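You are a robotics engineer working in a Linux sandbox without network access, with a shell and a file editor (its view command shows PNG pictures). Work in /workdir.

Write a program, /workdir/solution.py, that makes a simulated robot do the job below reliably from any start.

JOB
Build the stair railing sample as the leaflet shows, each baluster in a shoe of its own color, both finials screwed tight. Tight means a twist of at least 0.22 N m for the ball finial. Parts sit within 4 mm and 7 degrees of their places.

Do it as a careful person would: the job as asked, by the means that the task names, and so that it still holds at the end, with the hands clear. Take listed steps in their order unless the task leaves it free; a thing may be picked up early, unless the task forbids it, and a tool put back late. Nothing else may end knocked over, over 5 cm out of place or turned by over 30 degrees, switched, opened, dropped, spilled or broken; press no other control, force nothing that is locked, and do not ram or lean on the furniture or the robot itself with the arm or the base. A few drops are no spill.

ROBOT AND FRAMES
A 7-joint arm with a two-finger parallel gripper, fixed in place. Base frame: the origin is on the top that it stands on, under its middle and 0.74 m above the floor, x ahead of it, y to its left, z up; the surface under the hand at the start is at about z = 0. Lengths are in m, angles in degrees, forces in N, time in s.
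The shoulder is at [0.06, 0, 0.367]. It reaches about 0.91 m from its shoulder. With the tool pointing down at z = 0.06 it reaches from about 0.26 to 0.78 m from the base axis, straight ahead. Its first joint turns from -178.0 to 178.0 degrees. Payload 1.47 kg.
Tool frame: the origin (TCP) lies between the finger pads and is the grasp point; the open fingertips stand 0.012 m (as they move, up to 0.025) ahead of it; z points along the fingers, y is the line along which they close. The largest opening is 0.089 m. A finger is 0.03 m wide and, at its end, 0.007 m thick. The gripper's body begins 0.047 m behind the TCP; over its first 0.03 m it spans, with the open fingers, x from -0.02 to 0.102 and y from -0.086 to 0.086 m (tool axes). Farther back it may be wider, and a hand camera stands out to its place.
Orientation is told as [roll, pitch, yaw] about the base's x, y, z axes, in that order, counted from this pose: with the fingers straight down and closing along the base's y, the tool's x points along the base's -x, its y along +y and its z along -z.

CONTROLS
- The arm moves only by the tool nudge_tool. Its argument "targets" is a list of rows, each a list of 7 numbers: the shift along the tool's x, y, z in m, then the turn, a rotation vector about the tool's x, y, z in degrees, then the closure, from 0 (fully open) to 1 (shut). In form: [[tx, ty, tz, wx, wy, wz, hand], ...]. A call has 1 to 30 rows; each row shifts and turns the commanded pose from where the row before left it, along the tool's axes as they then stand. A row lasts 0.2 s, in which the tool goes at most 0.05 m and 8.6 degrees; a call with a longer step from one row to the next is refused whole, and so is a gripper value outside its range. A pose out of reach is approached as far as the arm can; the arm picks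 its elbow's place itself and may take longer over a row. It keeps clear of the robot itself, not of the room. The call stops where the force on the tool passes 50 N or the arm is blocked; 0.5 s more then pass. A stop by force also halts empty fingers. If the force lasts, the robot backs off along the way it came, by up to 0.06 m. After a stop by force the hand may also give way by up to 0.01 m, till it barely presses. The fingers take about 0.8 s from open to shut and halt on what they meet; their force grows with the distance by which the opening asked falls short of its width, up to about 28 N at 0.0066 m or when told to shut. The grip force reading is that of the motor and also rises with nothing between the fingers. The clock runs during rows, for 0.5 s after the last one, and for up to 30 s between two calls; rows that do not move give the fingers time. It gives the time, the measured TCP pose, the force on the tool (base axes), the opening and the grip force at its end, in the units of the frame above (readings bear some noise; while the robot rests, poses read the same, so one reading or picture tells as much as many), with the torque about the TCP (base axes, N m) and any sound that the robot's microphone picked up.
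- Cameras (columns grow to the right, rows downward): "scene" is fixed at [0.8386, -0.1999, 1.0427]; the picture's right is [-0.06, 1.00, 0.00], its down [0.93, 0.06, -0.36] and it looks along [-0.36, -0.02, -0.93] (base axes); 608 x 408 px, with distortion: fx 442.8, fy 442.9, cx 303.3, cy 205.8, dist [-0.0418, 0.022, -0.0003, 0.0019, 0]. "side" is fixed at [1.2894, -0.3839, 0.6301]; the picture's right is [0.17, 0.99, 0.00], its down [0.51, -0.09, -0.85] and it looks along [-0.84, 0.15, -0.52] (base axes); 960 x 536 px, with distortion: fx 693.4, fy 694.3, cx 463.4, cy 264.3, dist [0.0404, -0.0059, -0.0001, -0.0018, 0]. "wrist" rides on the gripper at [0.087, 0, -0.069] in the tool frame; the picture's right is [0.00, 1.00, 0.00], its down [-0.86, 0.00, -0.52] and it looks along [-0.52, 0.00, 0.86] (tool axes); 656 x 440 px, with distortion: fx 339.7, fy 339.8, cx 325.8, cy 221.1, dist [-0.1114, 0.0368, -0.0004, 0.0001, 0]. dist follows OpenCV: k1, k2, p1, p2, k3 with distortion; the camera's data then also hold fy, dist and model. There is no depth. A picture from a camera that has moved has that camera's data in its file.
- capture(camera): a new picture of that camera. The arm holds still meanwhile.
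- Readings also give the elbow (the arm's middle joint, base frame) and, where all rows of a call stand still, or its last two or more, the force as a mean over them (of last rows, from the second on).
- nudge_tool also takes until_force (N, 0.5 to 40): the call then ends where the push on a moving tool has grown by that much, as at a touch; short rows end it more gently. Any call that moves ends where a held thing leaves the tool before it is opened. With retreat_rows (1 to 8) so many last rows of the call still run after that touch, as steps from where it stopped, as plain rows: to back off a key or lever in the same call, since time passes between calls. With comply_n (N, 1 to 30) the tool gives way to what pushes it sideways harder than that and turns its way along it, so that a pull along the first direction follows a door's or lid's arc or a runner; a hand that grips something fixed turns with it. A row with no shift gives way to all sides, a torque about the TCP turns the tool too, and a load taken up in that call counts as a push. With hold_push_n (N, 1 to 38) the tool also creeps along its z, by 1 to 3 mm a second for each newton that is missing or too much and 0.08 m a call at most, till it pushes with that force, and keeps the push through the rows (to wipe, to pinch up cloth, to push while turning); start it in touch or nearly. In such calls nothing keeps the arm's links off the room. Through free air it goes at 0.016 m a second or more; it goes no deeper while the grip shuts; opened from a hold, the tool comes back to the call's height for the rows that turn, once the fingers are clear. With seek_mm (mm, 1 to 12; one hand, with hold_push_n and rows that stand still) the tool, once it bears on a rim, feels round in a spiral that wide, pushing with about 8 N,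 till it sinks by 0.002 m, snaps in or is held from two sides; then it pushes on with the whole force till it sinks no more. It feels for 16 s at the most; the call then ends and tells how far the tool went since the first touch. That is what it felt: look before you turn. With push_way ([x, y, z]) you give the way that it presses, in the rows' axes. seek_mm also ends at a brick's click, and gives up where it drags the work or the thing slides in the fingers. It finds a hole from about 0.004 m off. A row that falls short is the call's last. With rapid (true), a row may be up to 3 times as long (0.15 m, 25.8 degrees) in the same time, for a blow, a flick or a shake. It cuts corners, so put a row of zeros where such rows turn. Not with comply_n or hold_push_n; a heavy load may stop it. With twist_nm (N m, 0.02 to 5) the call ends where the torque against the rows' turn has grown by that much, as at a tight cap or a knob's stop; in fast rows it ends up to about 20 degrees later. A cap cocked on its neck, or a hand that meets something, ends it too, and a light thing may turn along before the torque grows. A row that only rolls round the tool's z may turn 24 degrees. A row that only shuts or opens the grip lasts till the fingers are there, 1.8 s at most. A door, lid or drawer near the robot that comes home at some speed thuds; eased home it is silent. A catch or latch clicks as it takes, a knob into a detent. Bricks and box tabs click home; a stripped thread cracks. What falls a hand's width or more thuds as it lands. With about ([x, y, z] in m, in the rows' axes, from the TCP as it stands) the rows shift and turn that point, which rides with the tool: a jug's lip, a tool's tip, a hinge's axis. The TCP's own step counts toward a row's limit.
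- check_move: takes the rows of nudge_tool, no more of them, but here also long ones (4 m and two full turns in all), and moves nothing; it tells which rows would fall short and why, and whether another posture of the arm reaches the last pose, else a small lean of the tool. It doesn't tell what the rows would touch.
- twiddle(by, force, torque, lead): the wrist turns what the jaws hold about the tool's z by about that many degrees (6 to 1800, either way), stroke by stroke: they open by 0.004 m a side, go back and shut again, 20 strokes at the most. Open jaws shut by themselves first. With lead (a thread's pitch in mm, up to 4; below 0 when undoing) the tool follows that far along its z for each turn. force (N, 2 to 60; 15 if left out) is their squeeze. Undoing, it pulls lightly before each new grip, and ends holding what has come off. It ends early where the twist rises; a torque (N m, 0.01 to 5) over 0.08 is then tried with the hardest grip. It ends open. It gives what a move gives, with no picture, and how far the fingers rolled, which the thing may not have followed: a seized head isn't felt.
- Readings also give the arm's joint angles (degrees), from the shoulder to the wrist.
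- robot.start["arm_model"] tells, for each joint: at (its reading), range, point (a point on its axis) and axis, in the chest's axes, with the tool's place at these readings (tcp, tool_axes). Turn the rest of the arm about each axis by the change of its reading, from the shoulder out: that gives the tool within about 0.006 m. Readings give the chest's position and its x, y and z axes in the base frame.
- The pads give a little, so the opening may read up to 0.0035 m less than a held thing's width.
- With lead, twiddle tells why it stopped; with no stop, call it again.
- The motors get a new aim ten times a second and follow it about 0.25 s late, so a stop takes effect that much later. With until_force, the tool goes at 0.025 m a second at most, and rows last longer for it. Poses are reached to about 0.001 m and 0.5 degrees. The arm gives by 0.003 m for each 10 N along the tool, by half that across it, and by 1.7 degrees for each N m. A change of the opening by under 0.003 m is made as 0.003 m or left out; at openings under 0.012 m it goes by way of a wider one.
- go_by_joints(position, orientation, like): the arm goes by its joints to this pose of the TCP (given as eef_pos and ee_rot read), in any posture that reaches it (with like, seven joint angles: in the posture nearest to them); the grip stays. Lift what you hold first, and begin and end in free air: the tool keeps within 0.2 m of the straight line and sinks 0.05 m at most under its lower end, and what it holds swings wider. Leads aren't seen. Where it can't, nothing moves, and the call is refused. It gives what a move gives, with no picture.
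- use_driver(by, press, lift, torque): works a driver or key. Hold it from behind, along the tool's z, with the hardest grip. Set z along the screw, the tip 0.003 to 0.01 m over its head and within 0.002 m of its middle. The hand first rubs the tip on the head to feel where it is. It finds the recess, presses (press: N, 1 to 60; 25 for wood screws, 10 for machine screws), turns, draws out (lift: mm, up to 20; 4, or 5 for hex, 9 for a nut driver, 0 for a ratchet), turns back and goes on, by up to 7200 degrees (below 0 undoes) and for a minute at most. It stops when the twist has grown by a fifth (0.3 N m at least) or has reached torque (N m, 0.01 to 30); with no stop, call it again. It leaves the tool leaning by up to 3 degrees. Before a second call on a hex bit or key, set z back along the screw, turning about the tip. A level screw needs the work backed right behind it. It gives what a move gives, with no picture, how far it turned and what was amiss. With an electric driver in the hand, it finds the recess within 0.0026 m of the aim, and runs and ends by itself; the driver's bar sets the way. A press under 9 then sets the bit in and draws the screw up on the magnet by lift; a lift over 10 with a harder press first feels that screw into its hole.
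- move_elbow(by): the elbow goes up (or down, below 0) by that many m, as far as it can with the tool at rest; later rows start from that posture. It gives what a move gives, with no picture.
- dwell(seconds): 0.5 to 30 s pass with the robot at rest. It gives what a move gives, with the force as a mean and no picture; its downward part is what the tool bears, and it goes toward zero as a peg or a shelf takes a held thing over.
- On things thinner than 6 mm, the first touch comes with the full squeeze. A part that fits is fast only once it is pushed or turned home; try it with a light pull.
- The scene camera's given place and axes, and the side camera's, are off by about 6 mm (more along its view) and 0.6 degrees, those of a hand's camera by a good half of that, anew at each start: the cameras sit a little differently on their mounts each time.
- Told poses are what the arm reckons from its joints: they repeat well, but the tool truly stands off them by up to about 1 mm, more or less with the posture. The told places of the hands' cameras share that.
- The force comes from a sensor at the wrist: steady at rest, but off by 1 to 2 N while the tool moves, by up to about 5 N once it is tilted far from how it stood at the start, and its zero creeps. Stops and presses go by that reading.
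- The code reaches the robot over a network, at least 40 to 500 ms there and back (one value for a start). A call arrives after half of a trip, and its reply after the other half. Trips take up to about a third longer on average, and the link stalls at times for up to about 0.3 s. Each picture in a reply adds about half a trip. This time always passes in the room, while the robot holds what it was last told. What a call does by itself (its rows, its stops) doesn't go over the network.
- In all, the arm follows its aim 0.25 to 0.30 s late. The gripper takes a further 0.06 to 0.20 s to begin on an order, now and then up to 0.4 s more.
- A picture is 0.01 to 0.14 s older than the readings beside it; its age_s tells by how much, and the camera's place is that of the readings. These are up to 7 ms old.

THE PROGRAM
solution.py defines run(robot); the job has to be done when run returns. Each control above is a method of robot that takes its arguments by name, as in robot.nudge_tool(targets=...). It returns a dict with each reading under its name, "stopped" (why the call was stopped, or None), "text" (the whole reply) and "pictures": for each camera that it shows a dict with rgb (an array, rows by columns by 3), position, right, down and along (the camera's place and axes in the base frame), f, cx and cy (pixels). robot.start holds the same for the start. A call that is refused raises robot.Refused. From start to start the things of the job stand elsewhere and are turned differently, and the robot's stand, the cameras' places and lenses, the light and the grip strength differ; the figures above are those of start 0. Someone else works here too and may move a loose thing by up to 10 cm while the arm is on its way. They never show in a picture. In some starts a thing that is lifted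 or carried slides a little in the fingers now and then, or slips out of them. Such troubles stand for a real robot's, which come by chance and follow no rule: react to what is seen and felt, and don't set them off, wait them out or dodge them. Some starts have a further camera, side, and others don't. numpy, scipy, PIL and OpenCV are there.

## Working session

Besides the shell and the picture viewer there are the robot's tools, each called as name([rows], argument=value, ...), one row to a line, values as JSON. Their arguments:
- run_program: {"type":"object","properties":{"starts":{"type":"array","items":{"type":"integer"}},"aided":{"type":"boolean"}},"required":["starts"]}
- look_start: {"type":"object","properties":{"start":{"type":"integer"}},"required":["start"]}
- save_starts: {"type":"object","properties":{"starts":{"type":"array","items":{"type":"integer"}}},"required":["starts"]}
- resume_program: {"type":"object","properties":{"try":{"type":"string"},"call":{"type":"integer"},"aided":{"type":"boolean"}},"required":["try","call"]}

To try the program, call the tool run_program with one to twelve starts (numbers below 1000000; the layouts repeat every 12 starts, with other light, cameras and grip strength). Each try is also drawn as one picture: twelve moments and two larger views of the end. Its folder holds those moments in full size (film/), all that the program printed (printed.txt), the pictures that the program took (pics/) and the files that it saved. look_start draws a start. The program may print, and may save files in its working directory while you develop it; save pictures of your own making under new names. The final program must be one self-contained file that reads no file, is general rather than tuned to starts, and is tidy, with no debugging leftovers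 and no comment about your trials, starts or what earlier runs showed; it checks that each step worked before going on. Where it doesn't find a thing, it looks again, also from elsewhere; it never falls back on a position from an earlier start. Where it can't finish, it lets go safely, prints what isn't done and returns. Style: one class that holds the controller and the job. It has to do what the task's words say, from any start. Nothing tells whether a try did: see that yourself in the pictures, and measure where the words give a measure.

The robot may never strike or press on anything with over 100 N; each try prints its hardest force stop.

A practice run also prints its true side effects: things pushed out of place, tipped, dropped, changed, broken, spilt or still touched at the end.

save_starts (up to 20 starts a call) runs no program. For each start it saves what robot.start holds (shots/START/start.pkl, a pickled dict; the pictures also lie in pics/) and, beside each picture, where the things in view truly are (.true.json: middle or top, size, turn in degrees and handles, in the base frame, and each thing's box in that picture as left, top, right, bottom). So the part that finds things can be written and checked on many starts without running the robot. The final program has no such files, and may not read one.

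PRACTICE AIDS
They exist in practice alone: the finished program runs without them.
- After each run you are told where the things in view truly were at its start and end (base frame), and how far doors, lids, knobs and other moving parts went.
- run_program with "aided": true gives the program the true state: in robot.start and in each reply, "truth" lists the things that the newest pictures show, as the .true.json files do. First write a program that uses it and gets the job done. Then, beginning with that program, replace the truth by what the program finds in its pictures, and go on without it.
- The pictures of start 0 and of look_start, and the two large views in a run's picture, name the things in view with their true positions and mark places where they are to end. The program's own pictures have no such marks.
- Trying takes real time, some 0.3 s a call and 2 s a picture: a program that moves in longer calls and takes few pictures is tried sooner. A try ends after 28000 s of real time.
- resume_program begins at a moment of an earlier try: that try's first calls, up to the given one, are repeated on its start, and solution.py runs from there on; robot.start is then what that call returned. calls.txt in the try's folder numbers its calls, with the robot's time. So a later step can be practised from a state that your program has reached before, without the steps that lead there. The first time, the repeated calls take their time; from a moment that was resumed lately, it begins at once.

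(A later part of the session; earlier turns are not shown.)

```bash
cd /workdir/dev; cat parts/70_handle.py parts/80_job.py parts/99_run.py
```

```text
    # ------------------------------------------------------------ choosing grips

    def rate(self, name, frames, grips, families, rise, taking):
        """The cost of each grip on a thing that stands at each frame, and the posture to come from."""
        kind, things = kind_of(name), self.others(name)
        solids, tools = solids_of(things), frames[:, None] @ grips
        shut, parted = hand_spheres(WIDTH[kind]), hand_spheres(WIDTH[kind] + PLAY)
        room = np.where(tools[..., 2, 2] < 0.05, 0.02, 0)

        def narrow(paths, spheres):
            room[room > 0.0015] = np.minimum(
                room[room > 0.0015], clearance(paths[room > 0.0015], spheres, solids, 0.02).min(1))

        narrow(tools[:, :, None], shut)
        narrow(empty_path(tools), parted)
        narrow(loaded_path(tools, rise)[:, :, 1:], shut)
        narrow(loaded_path(tools, rise)[:, :, 1:] @ inv(grips)[:, None], thing_spheres(kind, np.eye(4)))
        rows, columns = np.nonzero(room > 0.0015)
        costs, postures = np.full(room.shape, np.inf), np.zeros(room.shape + (7,))
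        if len(rows):
            _, first, group = np.unique(np.c_[rows, families[columns]], axis=0, return_index=True, return_inverse=True)
            chosen = tools[rows[first], columns[first]]
            legs = empty_path(chosen), loaded_path(chosen, rise)
            load = np.vstack([shut, thing_spheres(kind, inv(grips[0]))]) if len(grips) == 1 else shut
            index, joints, strain = ways(np.concatenate(legs[::-1] if taking else legs, 1), things, load, 12)
            strain = strain + 0.5 * travel(joints, self.joints)
            order = np.argsort(-strain)
            best, ends = np.full(len(first), np.inf), np.zeros((len(first), 7))
            best[index[order]], ends[index[order]] = strain[order], joints[order]
            costs[rows, columns] = best[group.ravel()] + 0.004 / room[rows, columns]
            postures[rows, columns] = ends[group.ravel()]
        return costs, postures

    def choose_grip(self, name, grips, targets):
        """The cost, the grip and the first posture for bringing a thing to one of the targets."""
        (grips, costs, families), kind = grips, kind_of(name)
        hand = hand_spheres(WIDTH[kind])
        costs = costs + 1e3 * (clearance(grips, hand[hand[:, 3] > 0.01], solids_of({name: np.eye(4)})) < 0.002)
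        keep = np.argsort(costs)[:(costs < 1e3).sum()]
        taking, postures = self.rate(name, variants(name, self.things[name]), grips[keep], families[keep], 0.015, True)
        good = np.isfinite(taking).any(0)
        if not good.any():
            return np.inf, None, None
        keep, taking, postures = keep[good], taking[:, good], postures[:, good]
        giving = self.rate(name, variants(name, targets), grips[keep], families[keep], RISE[kind], False)[0]
        total = taking + giving.min(0, initial=np.inf) + costs[keep]
        way, grip = np.unravel_index(np.argmin(total), total.shape)
        self.trace("grip", name, total[way, grip], families[keep[grip]], costs[keep[grip]], taking[way, grip])
        return total[way, grip], SYMMETRIES[kind][way] @ grips[keep[grip]], postures[way, grip]

    # ------------------------------------------------------------ taking and putting

    def confirm(self, name):
        """Follows a thing in the latest picture, and tells if that shows enough of it. Raises if it has gone."""
        before = self.things[name]
        score, share, frame = self.refit(name, before, ON_TOP)
        self.trace("seen", name, score, share, untwist(inv(before) @ frame))
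        if share < (0.33 if name == "tread" else 0.2):
            return False
        distance, angle = gap(before, frame)
        if score < SEEN or distance > 0.008 or angle > 10:
            self.lose(name, before[:3, 3])
            raise RuntimeError(f"the {name} is not where it was")
        self.set_frame(name, frame)
        return True

    def approach(self, name, grip, posture):
        """Goes to a thing with parted fingers, seeing on the way that it is still there."""
        self.set_opening(WIDTH[kind_of(name)] + PLAY)
        self.go(posture)
        self.glide(self.things[name] @ grip @ shift(z=-0.06))
        self.capture()
        self.confirm(name)
        self.settle(self.things[name] @ grip @ shift(z=-0.025))
        if self.glide(self.things[name] @ grip, pace=0.005, until_force=6):
            self.lose(name, self.tool[:3, 3])
            raise RuntimeError(f"the hand met something on its way to the {name}")
        self.nudge([STILL])

    def pinch(self, name):
        self.set_opening(0)
        if abs(self.opening - WIDTH[kind_of(name)] + 0.002) > 0.005:
            self.lose(name, self.tool[:3, 3])
            raise RuntimeError(f"the fingers did not close on the {name}")

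    def sight_held(self, hold):
        """How the held thing sits in the hand by a new picture; a bias in that is the same each time."""
        frame = detect_held(self.capture(), self.held, self.tool @ hold, self.tool, self.screens(self.held))
        return inv(self.tool) @ frame

    def check_hold(self):
        """Makes sure that the thing is still in the hand, and follows it if it has slid there."""
        if self.slipped():
            raise RuntimeError(f"the {self.held} is not between the fingers")
        sighted, points = self.sight_held(self.sighted), SHAPES[kind_of(self.held)].faces[:, 0]
        moved = norm(carry(sighted, points) - carry(self.sighted, points), axis=1).max()
        self.trace("hold", moved * 1e3, untwist(sighted @ inv(self.sighted)))
        if moved > 0.0015:
            self.hold, self.sighted = sighted @ inv(self.sighted) @ self.hold, sighted

    def take(self, name, grip, posture):
        self.approach(name, grip, posture)
        self.pinch(name)
        miss = untwist(inv(self.tool) @ self.things.pop(name) @ grip)
        self.held, self.hold = name, twist(miss * [1, 0, 1, 0, 1, 0]) @ inv(grip)
        self.sighted = self.sight_held(self.hold)
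        self.trace("gripped", miss, untwist(self.sighted @ inv(self.hold)))
        if self.glide(*loaded_path(self.tool, 0.015)[1::2], pace=0.01):
            raise RuntimeError(f"the arm was stopped while lifting the {name}")
        self.check_hold()

    def bring(self, targets):
        """Carries what is held to just above the best of these targets, and returns that target."""
        rise, targets = RISE[kind_of(self.held)], variants(self.held, targets)
        costs, postures = self.rate(self.held, targets, inv(self.hold)[None], np.zeros(1), rise, False)
        if not np.isfinite(costs).any():
            raise RuntimeError(f"the {self.held} cannot be put there as it is held")
        best = np.argmin(costs)
        self.go(postures[best, 0])
        self.check_hold()
        self.settle(shift(z=rise) @ targets[best] @ inv(self.hold))
        return targets[best]

    def lower(self, goal, force):
        """Lowers the tool towards a goal till it is there or meets something."""
        self.glide(shift(z=goal[2, 3] - self.tool[2, 3] - 0.003) @ self.tool, pace=0.003, until_force=force)

    def let_go(self, frame):
        name, self.held = self.held, None
        self.set_opening(WIDTH[kind_of(name)] + PLAY)
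        self.set_frame(name, frame)
        self.glide(empty_path(self.tool)[-1], pace=0.01)

    def free_places(self, name, resting, taken=()):
        """A few frames for a thing, lying in this way, that have room around them and are easy to reach."""
        spots, body = self.spots(0.04, 0.07, name), thing_spheres(kind_of(name), np.eye(4))
        upright = resting[2, 2] > 0.9 and name != "rail"
        frames = pose(None, spots)[:, None] @ turn(2, [0] if upright else np.arange(0, 180, 30)) @ resting
        things = {**self.others("table", name), **dict(taken)}
        room = clearance(frames, body, solids_of(things), 0.09)
        ends = carry(inv(self.things["table"]) @ frames, body[:, :3])
        room = np.minimum(room, (TABLE_HALF - np.abs(ends[..., :2])).min((-1, -2)))
        cost = np.abs(norm(spots[:, :2] - SHOULDER[:2], axis=1) - 0.45)[:, None] - 3 * room
        chosen = []
        for frame in frames[room > 0.02][np.argsort(cost[room > 0.02])]:
            if len(chosen) < (3 if upright else 6) and all(np.dot(gap(frame, other), [12, 0.025]) > 1 for other in chosen):
                chosen.append(frame)
        return np.reshape(chosen, (-1, 4, 4))

    def set_down(self, targets):
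        target = self.bring(targets)
        self.lower(target @ inv(self.hold), 3)
        self.let_go(target)

    def stage(self, name, taken=()):
        """Moves a thing to a free place where it is easy to take anew, and stands it upright if it can."""
        for resting in STAGES[kind_of(name)]:
            targets = self.free_places(name, resting, taken)
            cost, grip, posture = self.choose_grip(name, MOVING_GRIPS[kind_of(name)], targets)
            if np.isfinite(cost):
                self.take(name, grip, posture)
                self.set_down(targets)
                return True
        return False

    # ------------------------------------------------------------ sliding

    def slides(self, name, riders, moves):
        """The frames along those of these moves (x, y, degrees) that meet nothing and end on the table."""
        start, steps = self.things[name], moves[:, None] * np.linspace(0, 1, 7)[:, None]
        frames = start @ shift(steps[..., 0], steps[..., 1]) @ turn(2, steps[..., 2])
        spheres = np.vstack([thing_spheres(kind_of(part), inv(start) @ self.things[part]) for part in [name, *riders]])
        room = clearance(frames, spheres, solids_of(self.others("table", name, *riders)))
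        ends = carry(inv(self.things["table"]) @ frames[:, -1], spheres[:, :3])
        on_table = (np.abs(ends[..., :2]) < TABLE_HALF - 0.02).all((1, 2))
        return frames[(room.min(1) > np.minimum(room[:, 0] - 0.002, 0.012)) & on_table]

    def slide_grip(self, name, riders, frames):
        """The cost, the grip and the first posture for dragging a thing through these frames."""
        (grips, costs, _), hand = SLIDING_GRIPS[name], hand_spheres(WIDTH[name] + PLAY)
        grips = (turn(2, [0, 180])[:, None] @ grips).reshape(-1, 4, 4)
        entry = empty_path(frames[0] @ grips)
        paths = np.concatenate([empty_path(frames[-1] @ grips)[:, ::-1], frames[-2:0:-1] @ grips[:, None], entry], 1)
        room = np.minimum(clearance(paths, hand, solids_of(self.others(name, *riders))).min(1),
                          clearance(entry, hand, solids_of(self.things)).min(1))
        free = np.flatnonzero(room > 0.0015)
        index, joints, strain = ways(paths[free], self.things, hand, 12)
        if not len(index):
            return np.inf, None, None
        total = (np.resize(costs, len(grips)) + 0.004 / room)[free[index]] + strain + 0.5 * travel(joints, self.joints)
        best = np.argmin(total)
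        return total[best], grips[free[index[best]]], joints[best]

    def slide(self, name, riders, paths):
        """Drags a thing, with what lies on it, along the first of these paths that the arm can follow."""
        for path in paths:
            cost, grip, posture = self.slide_grip(name, riders, path)
            self.trace("slide", name, untwist(inv(path[0]) @ path[-1]), cost)
            if cost < 16:
                break
        else:
            return False
        self.approach(name, grip, posture)
        if name == "rest":
            self.pinch(name)
            options = {"until_force": 15}
        else:
            options = {"hold_push_n": 14, "push_way": (-self.tool[2, :3]).tolist()}
            self.press(14, 8)
        start = self.tool
        self.glide(*path[1:] @ inv(path[0]) @ start, pace=0.008, **options)
        self.nudge([STILL])
        move = self.tool @ inv(start)
        move = shift(*self.tool[:2, 3]) @ turn(2, heading(move)) @ shift(*-start[:2, 3])
        for part in [name, *riders]:
            self.set_frame(part, move @ self.things[part])
        self.set_opening(WIDTH[name] + PLAY)
        self.glide(empty_path(self.tool)[-1], pace=0.01)
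        view, place = self.look_at(name, self.things[name]), self.things[name][:3, 3]
        for part in [name, *riders]:
            self.lose(part, place)
        self.views.append(view)
        self.find_missing(1)
        return True

    def draw_near(self, name, parts):
        """Slides the rest or the rail to where the first of these parts is easy to take, and the others too."""
        steps, start = np.arange(-0.15, 0.151, 0.03), self.things[name]
        riders, turns = (parts, np.arange(-90, 91, 15)) if name == "rest" else ([], [0])
        paths = self.slides(name, riders, grid(steps, steps, turns))
        costs = np.array([np.dot(gap(start, path[-1]), [0.4, 0.0007]) for path in paths])
        solids = solids_of(self.others("table", name, *parts))
        for part, weight in zip(parts, (2, 0.5, 0.5, 0.5)):
            grips, grip_costs, _ = GRIPS[kind_of(part)]
            grips = variants(part, inv(start) @ self.things[part]) @ grips[np.argmin(grip_costs)]
            tools = paths[:, -1:] @ grips[np.argsort(grips[:, 2, 2])[:2]]
            reach = norm(carry(tools, -WRIST_TO_TCP[None] * EZ)[..., 0, :] - SHOULDER, axis=-1)
            room = clearance(empty_path(tools)[:, :, ::3], hand_spheres(WIDTH[kind_of(part)] + PLAY), solids).min(2)
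            costs += weight * (np.maximum(reach, 0.6) + 0.1 * (room < 0.015)).min(1)
        paths = [path for path in paths[np.argsort(costs)[:40]] if np.dot(gap(start, path[-1]), [100, 0.1]) > 1]
        if name == "rest":
            self.rest_stops.append(start)
        return self.slide(name, riders, paths)

    def restore_rest(self):
        """Slides the emptied rest back to where it lay, by its earlier stops where the straight way is not free."""
        self.find_missing(1)
        for _ in range(12):
            if not self.rest_stops:
                return
            for count, stop in enumerate(self.rest_stops):
                move = inv(self.things["rest"]) @ stop
                moves = np.array([*move[:2, 3], (heading(move) + 90) % 180 - 90]) + grid(
                    [0, -0.015, 0.015], [0, -0.015, 0.015], [0])
                if norm(moves[0] / [0.025, 0.025, 12]) < 1:
                    del self.rest_stops[count:]
                    break
                if self.slide("rest", [], self.slides("rest", [], moves)):
                    break
            else:
                break
        raise RuntimeError("the rest cannot be slid back")

    # ------------------------------------------------------------ the job

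    def fetch(self, name):
        """Takes a part so that it can be put in its place, after making it ready where that is needed."""
        for _ in range(5):
            cost, grip, posture = self.choose_grip(name, GRIPS[kind_of(name)], self.things["tread"] @ PLACES[name])
            if cost < EASY or not self.make_ready(name):
                break
        else:
            cost, grip, posture = self.choose_grip(name, GRIPS[kind_of(name)], self.things["tread"] @ PLACES[name])
        if np.isinf(cost):
            self.lose(name, self.things[name][:3, 3])
            raise RuntimeError(f"there is no grip on the {name}")
        self.take(name, grip, posture)

    def make_ready(self, name):
        """Moves a part to where it is easier to take. Tells whether there was a way to."""
        lying = [bar for bar in BARS if bar in self.things and bar not in self.placed
                 and (np.abs((inv(self.things["rest"]) @ self.things[bar])[:3, 3] - 0.018 * EZ) < [0.1, 0.04, 0.004]).all()]
        if name in lying:
            return self.draw_near("rest", lying)
        return self.stage(name) or name == "rail" and self.draw_near(name, [name])

    def seat(self):
        """Puts the held part in its place, feeling for that where the part stops short."""
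        name = self.held
        entry, slack = SEATS[kind_of(name)]
        place = inv(self.things["tread"]) @ self.bring(self.things["tread"] @ PLACES[name])
        self.check_hold()
        self.confirm("tread")
        goal = self.things["tread"] @ place @ inv(self.hold)
        self.settle(shift(z=entry) @ goal)
        self.lower(goal, 5)
        before, seeks = np.inf, [6, 4]
        while not self.slipped():
            short = self.tool[2, 3] - goal[2, 3]
            self.trace("short", untwist(inv(goal @ self.hold) @ self.tool @ self.hold))
            if short < slack:
                return
            if short < before - 0.001:
                self.press(8, 6)
            elif seeks:
                self.press(8, 2, seek_mm=seeks.pop())
            else:
                break
            before = short
        raise RuntimeError(f"the {name} did not go into its place")

    def screw(self):
        """Turns the finial on its stud till it is tight."""
        name, self.held = self.held, None
        for _ in range(4):
            stopped = self.note(self.robot.twiddle(by=1080, force=15, torque=TIGHT, lead=1.25))
            self.closure = 1 - self.opening / FULL_OPENING
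            if stopped:
                break
        self.held = name
        if "twist" not in (stopped or ""):
            self.let_go(self.tool @ self.hold)
            raise RuntimeError(f"the {name} did not get tight")

    def sits(self, name):
        """Looks, if need be from several sides, whether a part sits in its place."""
        views, sitting = [], False
        for attempt in range(4):
            target = "tread" if sitting else name
            views.append(self.look_at(target, self.things[target], views) if attempt else self.capture())
            tracked = self.confirm("tread")
            score, share, frame = self.refit(name, self.things[name], CLOSE_BY)
            distance, angle = gap(self.things[name], frame)
            self.trace("sits", name, score, share, untwist(inv(self.things[name]) @ frame))
            sitting = sitting or score > SEEN and share > 0.3 and distance < 0.0035 and angle < 6
            if sitting and (tracked or name in SHOES):
                break
        return sitting

    def install(self, name):
        """One attempt to build a part in."""
        self.find_missing(3)
        if not self.held:
            self.fetch(name)
        self.seat()
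        if name in FINIALS:
            self.screw()
        self.placed.append(name)
        self.let_go(self.tool @ self.hold)
        if not self.sits(name):
            self.placed.remove(name)
            self.lose(name, self.things[name][:3, 3])
            raise RuntimeError(f"the {name} does not show in its place")

    def get_clear(self):
        """After a step went wrong: notes what has slipped out, and draws the hand out of a tight spot."""
        self.nudge([STILL] * 3)
        if self.slipped():
            self.lose(self.held, (self.tool @ self.hold)[:3, 3])
            self.held = None
        if not self.held and self.closure == 1:
            self.set_opening(self.opening + PLAY)
        if clearance(self.tool, self.load(), solids_of(self.things)) < (0.01 if self.held else 0.03):
            self.glide(shift(z=RISE[kind_of(self.held)]) @ self.tool if self.held else empty_path(self.tool)[-1], pace=0.01)

    def put_aside(self):
        """Sets what is held down on a free part of the table."""
        self.set_down(np.concatenate([self.free_places(self.held, resting) for resting in STAGES[kind_of(self.held)]]))

    def insist(self, step, *names, attempts=8):
        """Repeats a step till it works; what is held is taken anew after every other failure."""
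        for attempt in range(attempts):
            try:
                if self.held and attempt % 2 == 0:
                    self.put_aside()
                return step(*names)
            except RuntimeError as trouble:
                print(f"Trouble: {trouble}.")
                self.get_clear()
        raise RuntimeError("a step went wrong again and again")

    def build(self):
        try:
            self.survey()
            for name in PLACES:
                self.insist(self.install, name)
                if name == BARS[-1]:
                    self.insist(self.restore_rest)
            self.look_at("tread", self.things["tread"])
            print("The railing is built.")
        except RuntimeError as trouble:
            print(f"Stopped: {trouble}. Not done:", ", ".join(name for name in PLACES if name not in self.placed))

    def trace(self, *values):
        pass


def run(robot):
    RailingBuilder(robot).build()
```

```bash
cd /workdir/dev; cat dbg.py w.py ed.py lg.sh show.py lay.py d2.py; cat ../solution.py; ls ../runs | tail -20
```

```text
import sys,time,pickle
sys.path.insert(0,'/workdir/dev')
from w import *
import sol
np.set_printoptions(precision=4,suppress=True,linewidth=200)
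LOG=open('log.txt','w')
def say(*a):
    print(*[('%.2f'%x if isinstance(x,float) else (x*1000).round(1) if isinstance(x,np.ndarray) else x) for x in a],file=LOG,flush=True)
class Spy:
    """logs every call"""
    def __init__(s,r): s.r=r;s.start=r.start;s.Refused=r.Refused;s.n=0;s.truth=None;s.last=r.start
    def __getattr__(s,k):
        def f(**a):
            s.n+=1
            try: r=getattr(s.r,k)(**a)
            except Exception as e: say('  #%d %s REFUSED %s'%(s.n,k,e),{x:np.round(y,3).tolist() for x,y in a.items() if x!='targets'},'from',s.last['joint angles']);raise
            if r.get('truth'): s.truth=r['truth']
            o={x:y for x,y in a.items() if x not in('targets','position','orientation','like','camera')}
            if k!='capture' and k!='check_move':
                s.last=r
                say('  #%d %s t%.0f p%s r%s F%s M%s op%.4f %s %s'%(s.n,k[:3],r['time_s'],r['eef_pos'],r['ee_rot'],r['contact_force'],r['moment'],r['opening'],o or '',r.get('stopped') or ''))
                extra=[l for l in r['text'].split('\n') if not l.split(':')[0] in('time_s','eef_pos','ee_rot','contact_force','moment','opening','finger_force','joint angles','elbow','chest position','chest axes','mean force',"joints allow a turn about the tool's z of")]
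                if k=='go_by_joints' and np.abs(np.subtract(a['like'],r['joint angles'])).max()>3: extra.append('POSTURE OFF %s'%np.subtract(r['joint angles'],a['like']).round(0))
                if extra: say('     TEXT',' | '.join(extra)[:500])
            return r
        return f
KEYS=('things','placed','rest_stops','held','hold','sighted','closure','mount','mount_doubt','cast','eye','cells','unseen','rng')
class Dev(RailingBuilder):
    def __init__(s,robot):
        if 'wrist' not in robot.start.get('pictures',{}): robot.start['pictures']=robot.capture(camera='wrist')['pictures']
        s.log=[];s.snaps={};super().__init__(Spy(robot))
    def wrist_view(s,p):
        s.log.append(dict(p=p,tool=s.tool,opening=s.opening,things=dict(s.things),held=s.held,hold=s.hold,mount=s.mount,cast=s.cast,n=s.robot.n,joints=s.joints,truth=s.robot.truth))
        say('  pic',len(s.log)-1)
        return super().wrist_view(p)
    def trace(s,*a): say('*',*a)
    def get_clear(s): say('TROUBLE',repr(sys.exc_info()[1]),'cpu %.0f'%time.process_time());s.dump();super().get_clear()
    def install(s,n): say('INSTALL',n,'call',s.robot.n,'cpu %.0f'%time.process_time());s.snap();super().install(n)
    def snap(s): s.snaps[s.robot.n]=pickle.dumps({k:getattr(s,k) for k in KEYS});pickle.dump(s.snaps,open('snaps.pkl','wb'))
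    def restore(s,run,n):
        for k,v in pickle.loads(pickle.load(open(f'/workdir/runs/{run}/snaps.pkl','rb'))[n]).items(): setattr(s,k,v)
        s.robot.n=n
    def dump(s): pickle.dump(s.log,open('log.pkl','wb'))
    def cheat(s,lay):
        W=world_from_truth(layout(lay),1);W['first finial'],W['second finial']=W.pop('left finial'),W.pop('right finial');s.things=W
        T=W['tread'];V=[];pts=carry(T,grid(np.linspace(-.17,.17,12),[-.05,0,.05],[.031]))
        for k in range(4): V.append(s.look(pts,np.ones(len(pts)),.24,['tread'],V))
        T,M=fit(V,'tread',T,T,ON_TOP,s.screens('tread'),[.004]*3+[.008]*3,(10,7,5,3,2,1.5,1.5));s.things['tread']=T
        s.mount,s.mount_doubt,s.cast=M,.002,np.median([v.cast for v in V],0);s.eye=s.eye@M
    def save_state(s,name): pickle.dump({k:getattr(s,k) for k in('things','placed','held','hold','closure','mount','mount_doubt','cast','eye')},open(f'/workdir/dev/state_{name}.pkl','wb'));say('STATE',name,'at call',s.robot.n)
    def load_state(s,name):
        for k,v in pickle.load(open(f'/workdir/dev/state_{name}.pkl','rb')).items(): setattr(s,k,v)
    def tr(b,key): return [(t['centre'],t['yaw'],t.get('tilt')) for t in b.robot.truth or [] if all(k in t['name'] for k in key.split())]
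from common import *
from sol import *
def world_from_truth(ts, extra=None):
    W={'stand':np.eye(4)};k=0
    for t in ts:
        n=t['name'];c=t['centre'];F=shift(c[0],c[1],0)@turn(2,t['yaw']);col=n.split()[0]
        if n=='stair tread': W['tread']=F;W['table']=F@shift(0,.07,0)
        elif 'shoe' in n: W[col+' shoe']=shift(z=c[2]-.01)@F
        elif n=='baluster rest': W['rest']=F
        elif 'baluster' in n: W[col+' bar']=shift(z=c[2])@F@turn(0,t['tilt'])
        elif 'handrail' in n: W['rail']=shift(z=c[2]-.014)@F
        elif 'finial' in n: W[('left','right')[k]+' finial']=shift(z=c[2])@F@turn(1,-t['tilt'])@shift(z=-.0235);k+=1
        elif 'leaflet' in n: W['leaflet']=F
    if extra:
        if 'rest' not in W:
            a,b=W['copper bar'][:3,3],W['silver bar'][:3,3];W['rest']=shift(*((a+b)/2)[:2])@turn(2,np.degrees(np.arctan2(*(a-b)[1::-1])))
        if 'leaflet' not in W: W['leaflet']=W['tread']@shift(-.3,.285,0)
    return W
def draw(view,name,frame,im,zoom=1,col=(0,255,0),solids=None):
    sh=SHAPES[kind_of(name)];eye=carry(inv(frame),view.camera[None,:3,3])[0]
    s=outline(sh.edges,eye)[0];P=sh.edges[s,0];P=P[~self_hidden(sh,eye,P)];P=carry(frame,P)
    if solids is not None: P=P[~hidden(view.camera[:3,3],P,solids)]
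    uv=project(view,P);uv=uv[read(view.open,uv)>0]
    for p in ((uv+.5)*zoom-.5).round().astype(int): cv2.circle(im,tuple(p.tolist()),1 if zoom>2 else 0,col,-1)
def handblock(T,op,m=.005):
    h=hand_spheres(op);return np.c_[carry(T,h[:,:3]),h[:,3]+m]
def armblock(q):
    L=forward(q)[1];return np.array([[*carry(L[int(l)],np.array([[x,y,z]]))[0],r] for l,x,y,z,r in ARM])
def zoomed(rgb,z): return cv2.resize(gam(rgb,.75),None,fx=z,fy=z,interpolation=cv2.INTER_CUBIC)
def flat_about(F,name): return pose(None,carry(F,SOLIDS[kind_of(name)][:1,:3])[0])
FLAT=np.array([.004,.004,0,0,0,.05])
def tool_of(r): return pose(Rotation.from_euler('xyz',r['ee_rot'],degrees=True).as_matrix()@DOWN[:3,:3],r['eef_pos'])
def start_view(d,cam):
    b=handblock(tool_of(d),.0887)
    if cam!='wrist': b=np.vstack([b,armblock(np.radians(d['joint angles'])),thing_spheres('stand',np.eye(4))])
    return make_view(d['pictures'][cam],b)
def err(n,F,G):
    k=kind_of(n);S=SYMMETRIES.get(k,turn(2,[0,180]) if k!='leaflet' else turn(2,[0]))
    return norm((middle_of(n,F)-middle_of(n,G))[:2,3])*1000,min(gap(F@s,G)[1] for s in S)
def offline(run,k=None,call=None):
    import types
    s=int(run.split('start')[1]);L=pickle.load(open(f'/workdir/runs/{run}/log.pkl','rb'));b=RailingBuilder(types.SimpleNamespace(start=load(s%12)))
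    l=L[k] if k is not None else [x for x in L if x['n']<=call][-1]
    if call is not None:
        for a,v in pickle.loads(pickle.load(open(f'/workdir/runs/{run}/snaps.pkl','rb'))[call]).items(): setattr(b,a,v)
    else: b.things,b.held,b.hold,b.mount,b.cast,b.mount_doubt=dict(l['things']),l['held'],l['hold'],l['mount'],l['cast'],.002
    b.tool,b.joints,b.opening=l['tool'],l['joints'],l['opening'];b.view=b.wrist_view(l['p']);b.trace=lambda *a:print(*[np.round(x,3) if not isinstance(x,str) and x is not None else x for x in a])
    return b,L
np.set_printoptions(precision=3,suppress=True,linewidth=200)
import glob
def sub(old,new,count=1):
    hits=[p for p in glob.glob('/workdir/dev/parts/*.py') if old in open(p).read()]
    assert len(hits)==1,(len(hits),old[:70])
    s=open(hits[0]).read();assert count==0 or s.count(old)==count,(s.count(old),old[:70]);open(hits[0],'w').write(s.replace(old,new))
def swap(name,new,indent='    '):
    """replace a whole def"""
    import re
    hits=[p for p in glob.glob('/workdir/dev/parts/*.py') if '\n'+indent+'def '+name+'(' in open(p).read()]
    assert len(hits)==1,(hits,name)
    s=open(hits[0]).read();i=s.index('\n'+indent+'def '+name+'(')+1
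    m=re.search(r'\n+(?= {0,%d}[^ \n])'%len(indent),s[i:]);j=i+m.start() if m else len(s.rstrip('\n'))
    open(hits[0],'w').write(s[:i]+new.strip('\n')+s[j:] if new else s[:i].rstrip('\n')+s[j:])
#!/bin/bash
# lg.sh RUN  -> compact trouble summary
for d in /workdir/runs/$1*; do echo "== $(basename $d) $(grep -E '^END' $d/log.txt) $(tail -1 $d/printed.txt | cut -c1-150)"; grep -E "^TROUB" $d/log.txt | sed 's/TROUBLE RuntimeError//' | tr '\n' ' '; echo; done
from w import *
import sys
# show.py run idx[:crop] ...
run=sys.argv[1];L=pickle.load(open(f'../runs/{run}/log.pkl','rb'));ims=[]
for a in sys.argv[2:]:
    k,*c=a.split(':');l=L[int(k)];v=make_view(l['p'],handblock(l['tool'],l['opening'],.002),l['mount'],l['cast'])
    x,y,w=map(int,c[0].split(',')) if c else (0,0,656);z=720/w;im=zoomed(l['p']['rgb'],z)
    th=dict(l['things'])
    if l['held']: th[l['held']]=l['tool']@l['hold']
    if len(c)<2:
        for n,F in th.items():
            if kind_of(n) in SHAPES and n not in('table','leaflet'): draw(v,n,F,im,z,(255,0,255) if n==l['held'] else (0,255,0),solids_of({m:G for m,G in th.items() if m not in(n,'table')}))
    im=im[int(y*z):,int(x*z):][:482,:720];ims.append(np.pad(im,((0,482-im.shape[0]),(0,720-im.shape[1]),(0,0))))
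if len(ims)%2 and len(ims)>1: ims.append(ims[0]*0)
save('a.png',np.vstack([np.hstack(ims[i:i+2]) for i in range(0,len(ims),2)]))
from common import *
from sol import *
ims=[]
for s in range(12):
    im=np.full((520,520,3),255,np.uint8)
    ts=layout(s);print(s,len(ts));tr=[t for t in ts if 'tread' in t['name']][0]
    F=shift(*tr['centre'][:2])@turn(2,tr['yaw']);Fi=inv(F)
    def px(P): P=carry(Fi,np.c_[P,np.zeros(len(P))]);return np.c_[260+P[:,0]*420,300-P[:,1]*420].astype(np.int32)
    def box(c,yaw,h,col,th=-1):
        P=carry(shift(*c[:2])@turn(2,yaw),np.array([[-h[0],-h[1],0],[h[0],-h[1],0],[h[0],h[1],0],[-h[0],h[1],0]]))[:,:2]
        cv2.fillPoly(im,[px(P)],col) if th<0 else cv2.polylines(im,[px(P)],True,col,th)
    box(carry(F,np.array([[0,.07,0]]))[0],tr['yaw'],(.6,.35),(200,200,200),1)
    for t in ts:
        n=t['name'];col=(0,0,0) if 'black' in n else (220,180,0) if 'gold' in n else (150,150,170) if 'silver' in n else (220,90,30) if 'copper' in n else (170,130,90)
        box(t['centre'],t['yaw'],np.array(t['size'][:2])/2,col,1 if 'rest' in n or 'leaf' in n else -1)
    for x in(-.142,.142): box(carry(F,np.array([[x,0,0]]))[0],tr['yaw'],(.02,.02),(255,255,255))
    box([0,.04],0,(.14,.18),(0,0,255),2)
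    c=px(np.array([[.06,0]]))[0];cv2.circle(im,tuple(c.tolist()),int(.063*420),(0,0,255),1);cv2.circle(im,tuple(c.tolist()),int(.72*420),(0,200,255),1)
    cv2.putText(im,str(s),(5,25),0,.8,(255,0,0),2)
    ims.append(im[100:450])
    if s in (0,10): print([(t['name'],t['centre'],t['size'],t['yaw']) for t in ts])
save('a.png',np.vstack([np.hstack(ims[i:i+3]) for i in (0,3,6,9)]))
from w import *
b,L=offline('021_start5',call=70);n='gold shoe'
c,g,q=b.choose_grip(n,GRIPS['shoe'],b.things['tread']@PLACES[n])
print(np.degrees(b.joints).round(),np.degrees(q).round())
load_,solids=b.load(),solids_of(b.things)
def room(j):
    tools,links=forward(j);return np.array([clearance(tools,load_,solids),arm_clearance(links,b.things,load_),0.45*(tools[:,2,:3]@load_[:,:3].T+tools[:,2,3:]-load_[:,3]).min(1)])
print(room(np.linspace(b.joints,q,12)));print(inv(b.things['table'])@forward(q)[0]);print(inv(b.things['tread'])@b.things['table'],inv(b.things['tread'])@b.things['leaflet'])
for k in range(5):
    q=follow(q[None],shift(z=.05)@forward(q[None])[0])[0][0];print(room(q[None]).ravel(),np.degrees(q).round())
import sys;sys.path.insert(0,'/workdir/dev')
from dbg import *
import traceback
def run(robot):
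    b=Dev(robot)
    try: b.build()
    except Exception as e: print(traceback.format_exc()[-900:])
    finally: b.dump();say('END cpu %.0f'%time.process_time())
009_start8
009_start9
010_start7
011_start2
012_start2
013_start2
014_start2
015_start2
016_start2
017_start2
018_start2
019_start2
020_start0
020_start2
021_start0
021_start1
021_start3
021_start4
021_start5
021_start7
```

View /workdir/start0/pics/000_side.png

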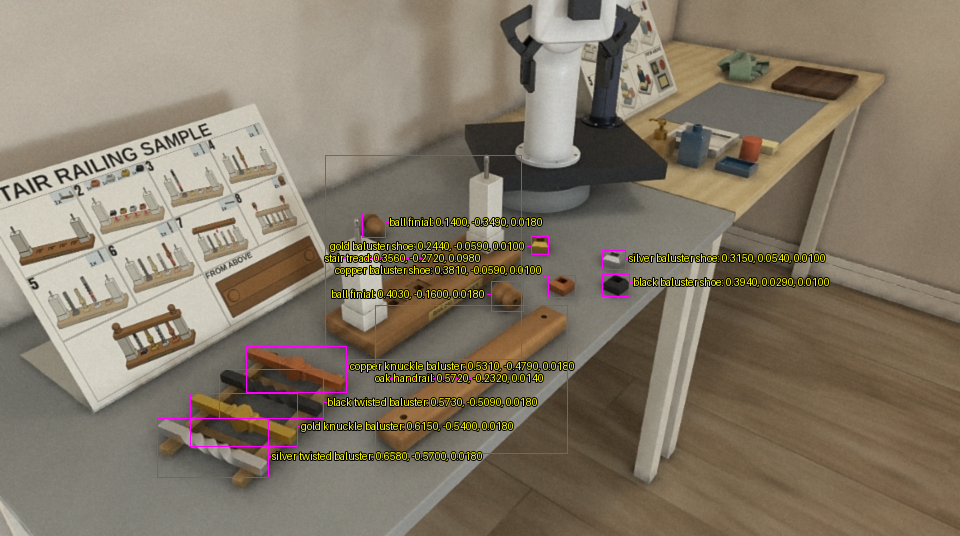

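```bash
cd /workdir/dev; cat common.py | head -50; OMP_NUM_THREADS=1 python lay.py >/dev/null; ls ../out/a.png
```

```text
import pickle, json, numpy as np, cv2
def load(s): return pickle.load(open(f'/workdir/shots/{s}/start.pkl','rb'))
def truth(s):
    T={}
    import glob
    out=[]
    for f in sorted(glob.glob(f'/workdir/shots/{s}/pics/*.true.json')):
        for t in json.load(open(f))['things']:
            if not any(o['name']==t['name'] and o['centre']==t['centre'] for o in out): out.append(t)
    return out
def save(name,rgb): cv2.imwrite('/workdir/out/'+name, cv2.cvtColor(np.ascontiguousarray(rgb),cv2.COLOR_RGB2BGR))
def proj(c,P):
    P=np.atleast_2d(P)-c['position']; R=np.array([c['right'],c['down'],c['along']]); X=P@R.T
    x=X[:,0]/X[:,2];y=X[:,1]/X[:,2];k1,k2,p1,p2,k3=c['dist'];r2=x*x+y*y;d=1+k1*r2+k2*r2*r2
    return np.c_[c['f']*(x*d+2*p1*x*y+p2*(r2+2*x*x))+c['cx'],c['fy']*(y*d+p1*(r2+2*y*y)+2*p2*x*y)+c['cy']]
def rect(c,O,ex,ey,w,h,res,grid=0):
    """image of plane O+u*ex+v*ey, u in w=(a,b), v in h=(a,b)"""
    u=np.arange(w[0],w[1],res);v=np.arange(h[0],h[1],res);U,V=np.meshgrid(u,v)
    P=np.array(O)+U.reshape(-1,1)*ex+V.reshape(-1,1)*ey
    uv=proj(c,P).reshape(len(v),len(u),2).astype(np.float32)
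    im=cv2.remap(c['rgb'],uv[...,0],uv[...,1],cv2.INTER_CUBIC)
    if grid:
        o=im.copy()
        for k in range(int(np.ceil(w[0]/grid)),int(w[1]/grid)+1):
            x=int(round((k*grid-w[0])/res));cv2.line(o,(x,0),(x,len(v)),(255,0,0) if k==0 else (0,255,255),1)
        for k in range(int(np.ceil(h[0]/grid)),int(h[1]/grid)+1):
            y=int(round((k*grid-h[0])/res));cv2.line(o,(0,y),(len(u),y),(255,0,0) if k==0 else (0,255,255),1)
        im=cv2.addWeighted(im,.7,o,.3,0)
        for k in range(int(np.ceil(w[0]/grid)),int(w[1]/grid)+1):
            if k%2==0: cv2.putText(im,'%g'%round(k*grid*1000,1),(int((k*grid-w[0])/res)-8,10),0,.35,(255,255,0),1)
        for k in range(int(np.ceil(h[0]/grid)),int(h[1]/grid)+1):
            if k%2==0: cv2.putText(im,'%g'%round(k*grid*1000,1),(0,int((k*grid-h[0])/res)+4),0,.35,(255,255,0),1)
    return im
def gam(im,g=.6): return (255*(im/255.)**g).astype(np.uint8)
def layout(s):
    out=[]
    for k in range(s%12,48,12):
        for t in truth(k):
            if not any(o['name']==t['name'] and np.linalg.norm(np.subtract(o['centre'],t['centre']))<.01 for o in out): out.append(t)
    return out
../out/a.png
```

View /workdir/out/a.png

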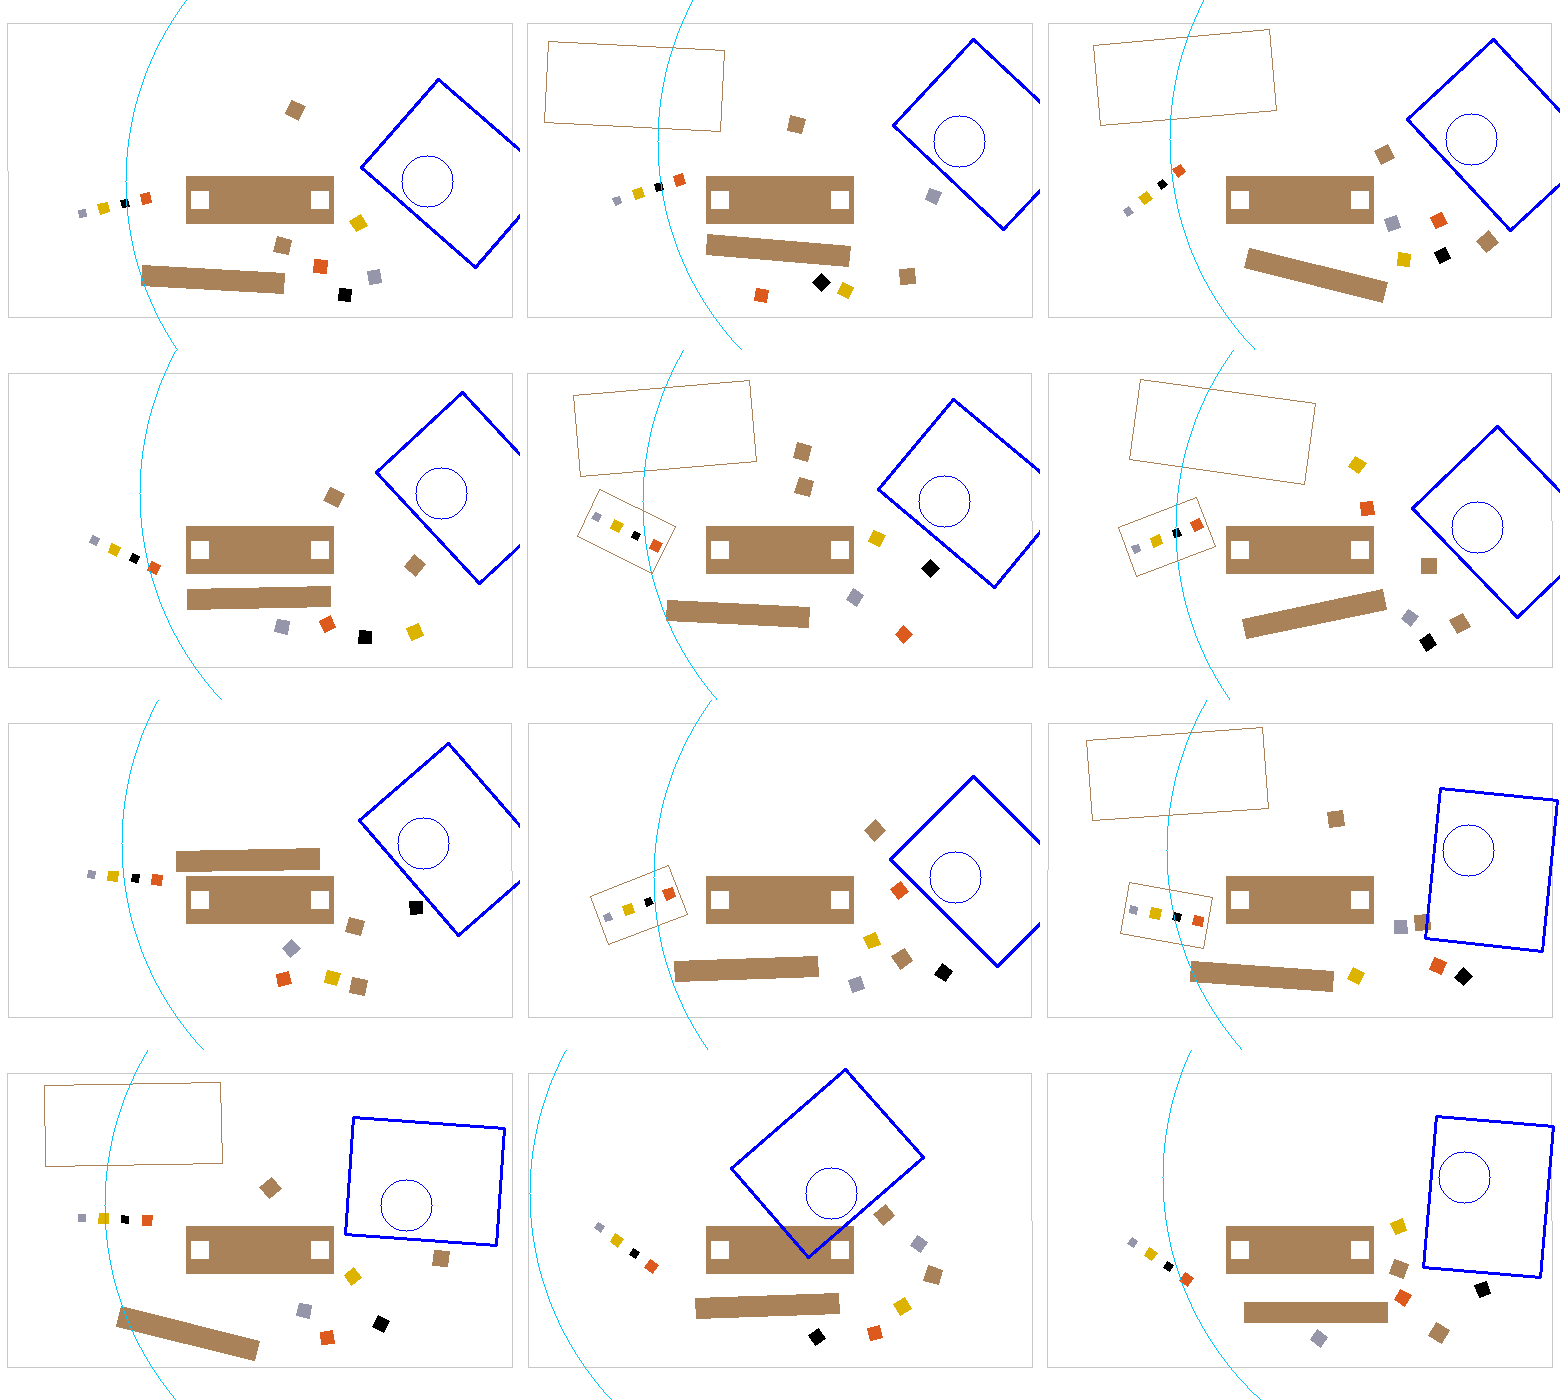

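```bash
cd /workdir/dev; sh lg.sh 021; grep -nE "^\* (guess|close|slide|seen rest)|^INSTALL|^TROUBLE" ../runs/021_start3/log.txt | cut -c1-140 | sed -n 20,90p
```

```text
== 021_start0 END cpu 119 Stopped: a step went wrong again and again. Not done: black shoe, gold shoe, silver shoe, copper shoe, black bar, gold bar, silver bar, copper bar, ra
('the arm fell short') cpu 119 ('the black shoe cannot be put there as it is held') cpu 119 ('the black shoe cannot be put there as it is held') cpu 119 ('the black shoe cannot be put there as it is held') cpu 119 ('the black shoe cannot be put there as it is held') cpu 119 ('the black shoe cannot be put there as it is held') cpu 119 ('the black shoe cannot be put there as it is held') cpu 119 ('the black shoe cannot be put there as it is held') cpu 119 
== 021_start1 END cpu 121 Stopped: a step went wrong again and again. Not done: black shoe, gold shoe, silver shoe, copper shoe, black bar, gold bar, silver bar, copper bar, ra
('the arm was stopped') cpu 121 ('the black shoe cannot be put there as it is held') cpu 121 ('the black shoe cannot be put there as it is held') cpu 121 ('the black shoe cannot be put there as it is held') cpu 121 ('the black shoe cannot be put there as it is held') cpu 121 ('the black shoe cannot be put there as it is held') cpu 121 ('the black shoe cannot be put there as it is held') cpu 121 ('the black shoe cannot be put there as it is held') cpu 121 
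== 021_start3 END cpu 193 Stopped: a step went wrong again and again. Not done: black bar, gold bar, silver bar, copper bar, rail, first finial, second finial
('there is no grip on the black bar') cpu 117 ('there is no grip on the black bar') cpu 124 ('there is no grip on the black bar') cpu 130 ('there is no grip on the black bar') cpu 149 ('the black bar does not show in its place') cpu 169 ('there is no grip on the black bar') cpu 173 ('there is no grip on the black bar') cpu 177 ('there is no grip on the black bar') cpu 192 
== 021_start4 END cpu 187 Stopped: a step went wrong again and again. Not done: black bar, gold bar, silver bar, copper bar, rail, first finial, second finial
('the fingers did not close on the rest') cpu 140 ('the black bar does not show in its place') cpu 157 ('there is no grip on the black bar') cpu 162 ('there is no grip on the black bar') cpu 165 ('there is no grip on the black bar') cpu 171 ('there is no grip on the black bar') cpu 176 ('there is no grip on the black bar') cpu 182 ('there is no grip on the black bar') cpu 187 
== 021_start5 END cpu 200 Stopped: a step went wrong again and again. Not done: gold shoe, silver shoe, copper shoe, black bar, gold bar, silver bar, copper bar, rail, first fi
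('there is no clear way') cpu 114 ('there is no clear way') cpu 127 ('there is no clear way') cpu 139 ('there is no clear way') cpu 151 ('there is no clear way') cpu 164 ('there is no clear way') cpu 175 ('there is no clear way') cpu 187 ('there is no clear way') cpu 200 
== 021_start7 END cpu 109 Stopped: a step went wrong again and again. Not done: black shoe, gold shoe, silver shoe, copper shoe, black bar, gold bar, silver bar, copper bar, ra
('the arm fell short') cpu 109 ('the black shoe cannot be put there as it is held') cpu 109 ('the black shoe cannot be put there as it is held') cpu 109 ('the black shoe cannot be put there as it is held') cpu 109 ('the black shoe cannot be put there as it is held') cpu 109 ('the black shoe cannot be put there as it is held') cpu 109 ('the black shoe cannot be put there as it is held') cpu 109 ('the black shoe cannot be put there as it is held') cpu 109 
213:INSTALL black bar call 143 cpu 103
215:* slide rest [   90.    -90.      0.      0.      0.  -1047.2] inf
216:* slide rest [   60.   -30.     0.     0.     0. -1309.] 14.08
223:* seen rest 1.92 0.46 [ 0.6  1.1  0.   0.   0.  -1.2]
239:* guess gold bar 1.89 [ 693.3 -355.1   18. ]
240:* guess copper bar 0.56 [ 769.5 -284.1   18. ]
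244:* close copper bar 1.65 [ 776.6 -291.9   18. ]
245:* guess rest 1.34 [ 713.2 -340.3    0. ]
246:* guess black bar 1.00 [ 599.7 -193.7   18. ]
251:* close black bar 1.14 [ 599.4 -192.2   18. ]
252:* guess silver bar 1.63 [ 653.8 -387.9   18. ]
253:TROUBLE RuntimeError('there is no grip on the black bar') cpu 117
256:INSTALL black bar call 172 cpu 117
261:* guess black bar 0.72 [ 510.4 -111.7   18. ]
266:* close black bar 1.05 [ 505.1 -108.4   18. ]
267:TROUBLE RuntimeError('there is no grip on the black bar') cpu 124
269:INSTALL black bar call 180 cpu 124
273:* guess black bar 0.83 [446.3 -92.6  18. ]
277:* close black bar 0.79 [437.6 -86.4  18. ]
278:TROUBLE RuntimeError('there is no grip on the black bar') cpu 130
280:INSTALL black bar call 187 cpu 130
284:* guess black bar 0.83 [438.8 -84.9  18. ]
288:* close black bar 0.65 [438.2 -87.8  18. ]
298:* guess black bar 0.75 [ 685.3 -271.4    8.5]
303:* close black bar 0.87 [ 660.2 -279.3   18. ]
304:TROUBLE RuntimeError('there is no grip on the black bar') cpu 149
306:INSTALL black bar call 204 cpu 149
311:* guess black bar 1.15 [ 735.1 -323.1   18. ]
315:* close black bar 1.05 [ 734.8 -324.4   18. ]
380:TROUBLE RuntimeError('the black bar does not show in its place') cpu 169
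382:INSTALL black bar call 252 cpu 169
386:* guess black bar 1.37 [ 478.2 -295.7   18. ]
387:TROUBLE RuntimeError('there is no grip on the black bar') cpu 173
389:INSTALL black bar call 256 cpu 173
393:* guess black bar 1.35 [ 848.5 -637.9   18. ]
394:TROUBLE RuntimeError('there is no grip on the black bar') cpu 177
396:INSTALL black bar call 260 cpu 177
401:* guess black bar 1.21 [ 664.1 -379.3   18. ]
402:* slide rest [ 60.   30.    0.    0.    0.  261.8] 6.91
410:* seen rest 1.93 0.57 [-3.3 -0.3  0.   0.   0.   0.7]
424:* guess gold bar 1.61 [ 669.9 -419.9   18. ]
425:* guess copper bar 1.09 [ 732.5 -337.1   18. ]
429:* close copper bar 1.47 [ 732.1 -336.9   18. ]
430:* guess rest 1.49 [ 686.5 -397.4    0. ]
431:* guess black bar 0.71 [ 599.8 -196.9   18. ]
436:* close black bar 0.79 [ 584.8 -186.7   18. ]
437:* guess silver bar 1.51 [ 638.4 -460.5   18. ]
438:TROUBLE RuntimeError('there is no grip on the black bar') cpu 192
```

```bash
cd /workdir/dev; cat ../runs/02[01]*/log.txt | grep -E "^\* (close|seen|sits) " | awk '{k=$2" "$3" "$4; if($3=="rail"||$3=="tread"||$3=="rest"){k=$2" "$3; v=$4}else v=$5; a[k]=a[k]" "v} END{for(k in a) print k":"a[k]}' | sort | cut -c1-200
```

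```text
close black bar: 1.14 1.01 1.12 0.94 1.14 1.05 0.79 0.65 0.87 1.05 0.79 1.07 1.18 0.92 1.03 0.98 1.09
close copper bar: 1.37 1.65 1.47 1.51
close rest: 1.12 1.16 1.25 1.37 1.32 1.08 1.20 1.18
close silver shoe: 1.36 1.31 1.38 1.32 1.26
close tread: 1.62 1.59
seen black bar: 0.33 1.24 1.01 0.97
seen black shoe: 1.55 1.66 1.54 1.67 1.82 1.67 1.69 1.68
seen copper bar: 1.80
seen copper shoe: 1.79 1.77 1.97 1.91
seen first finial: 1.72 1.45
seen gold bar: 1.74
seen gold shoe: 2.03 1.93 2.00 1.67
seen rail: 1.34
seen rest: 1.57 1.47 1.90 1.88 1.92 1.93 1.09 2.02
seen silver bar: 1.51
seen silver shoe: 1.35 1.46 1.56 1.28
seen tread: 1.26 1.33 1.25 1.37 1.18 1.36 1.17 1.24 1.27 1.32 1.16 1.26 1.17 1.19 1.17 1.26 1.29 1.33 1.42 1.46 1.34 1.54 1.17 1.33 1.00 1.09 0.99 1.06 1.12 1.47 1.58 1.61 1.64 1.26 1.46 1.75 1.76 1.7
sits black bar: 1.32 -0.12 0.27 -0.23 -0.28 -0.04 0.40 0.04 -0.10
sits black shoe: 1.46 1.53 1.49 1.61 1.38
sits copper bar: 1.39
sits copper shoe: 1.62 1.75 1.62 1.63
sits first finial: 0.85
sits gold bar: 1.43
sits gold shoe: 1.86 1.89 1.94 1.68
sits rail: 0.84
sits silver bar: 0.72
sits silver shoe: 1.44 1.32 1.39 1.26
```

```bash
cd /workdir/dev; grep -nE "pic|guess black|close black" ../runs/021_start3/log.txt | sed -n '/^23[0-9]/,/^39[4-9]/p' | cut -c1-80 | tr '\n' ';'
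```

```text
238:  pic 36;243:  pic 37;246:* guess black bar 1.00 [ 599.7 -193.7   18. ];250:  pic 38;251:* close black bar 1.14 [ 599.4 -192.2   18. ];260:  pic 39;261:* guess black bar 0.72 [ 510.4 -111.7   18. ];265:  pic 40;266:* close black bar 1.05 [ 505.1 -108.4   18. ];272:  pic 41;273:* guess black bar 0.83 [446.3 -92.6  18. ];276:  pic 42;277:* close black bar 0.79 [437.6 -86.4  18. ];283:  pic 43;284:* guess black bar 0.83 [438.8 -84.9  18. ];287:  pic 44;288:* close black bar 0.65 [438.2 -87.8  18. ];297:  pic 45;298:* guess black bar 0.75 [ 685.3 -271.4    8.5];302:  pic 46;303:* close black bar 0.87 [ 660.2 -279.3   18. ];310:  pic 47;311:* guess black bar 1.15 [ 735.1 -323.1   18. ];314:  pic 48;315:* close black bar 1.05 [ 734.8 -324.4   18. ];322:  pic 49;330:  pic 50;333:  pic 51;340:  pic 52;345:  pic 53;359:  pic 54;366:  pic 55;372:  pic 56;377:  pic 57;385:  pic 58;386:* guess black bar 1.37 [ 478.2 -295.7   18. ];392:  pic 59;393:* guess black bar 1.35 [ 848.5 -637.9   18. ];400:  pic 60;401:* guess black bar 1.21 [ 664.1 -379.3   18. ];409:  pic 61;423:  pic 62;428:  pic 63;431:* guess black bar 0.71 [ 599.8 -196.9   18. ];435:  pic 64;436:* close black bar 0.79 [ 584.8 -186.7   18. ];
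```

```bash
cd /workdir/dev; OMP_NUM_THREADS=1 python show.py 021_start3 36:0,0,656:raw 38:0,0,656:raw 48:0,0,656:raw 58:0,0,656:raw 59:0,0,656:raw 60:0,0,656:raw
```

```text
(no output)
```

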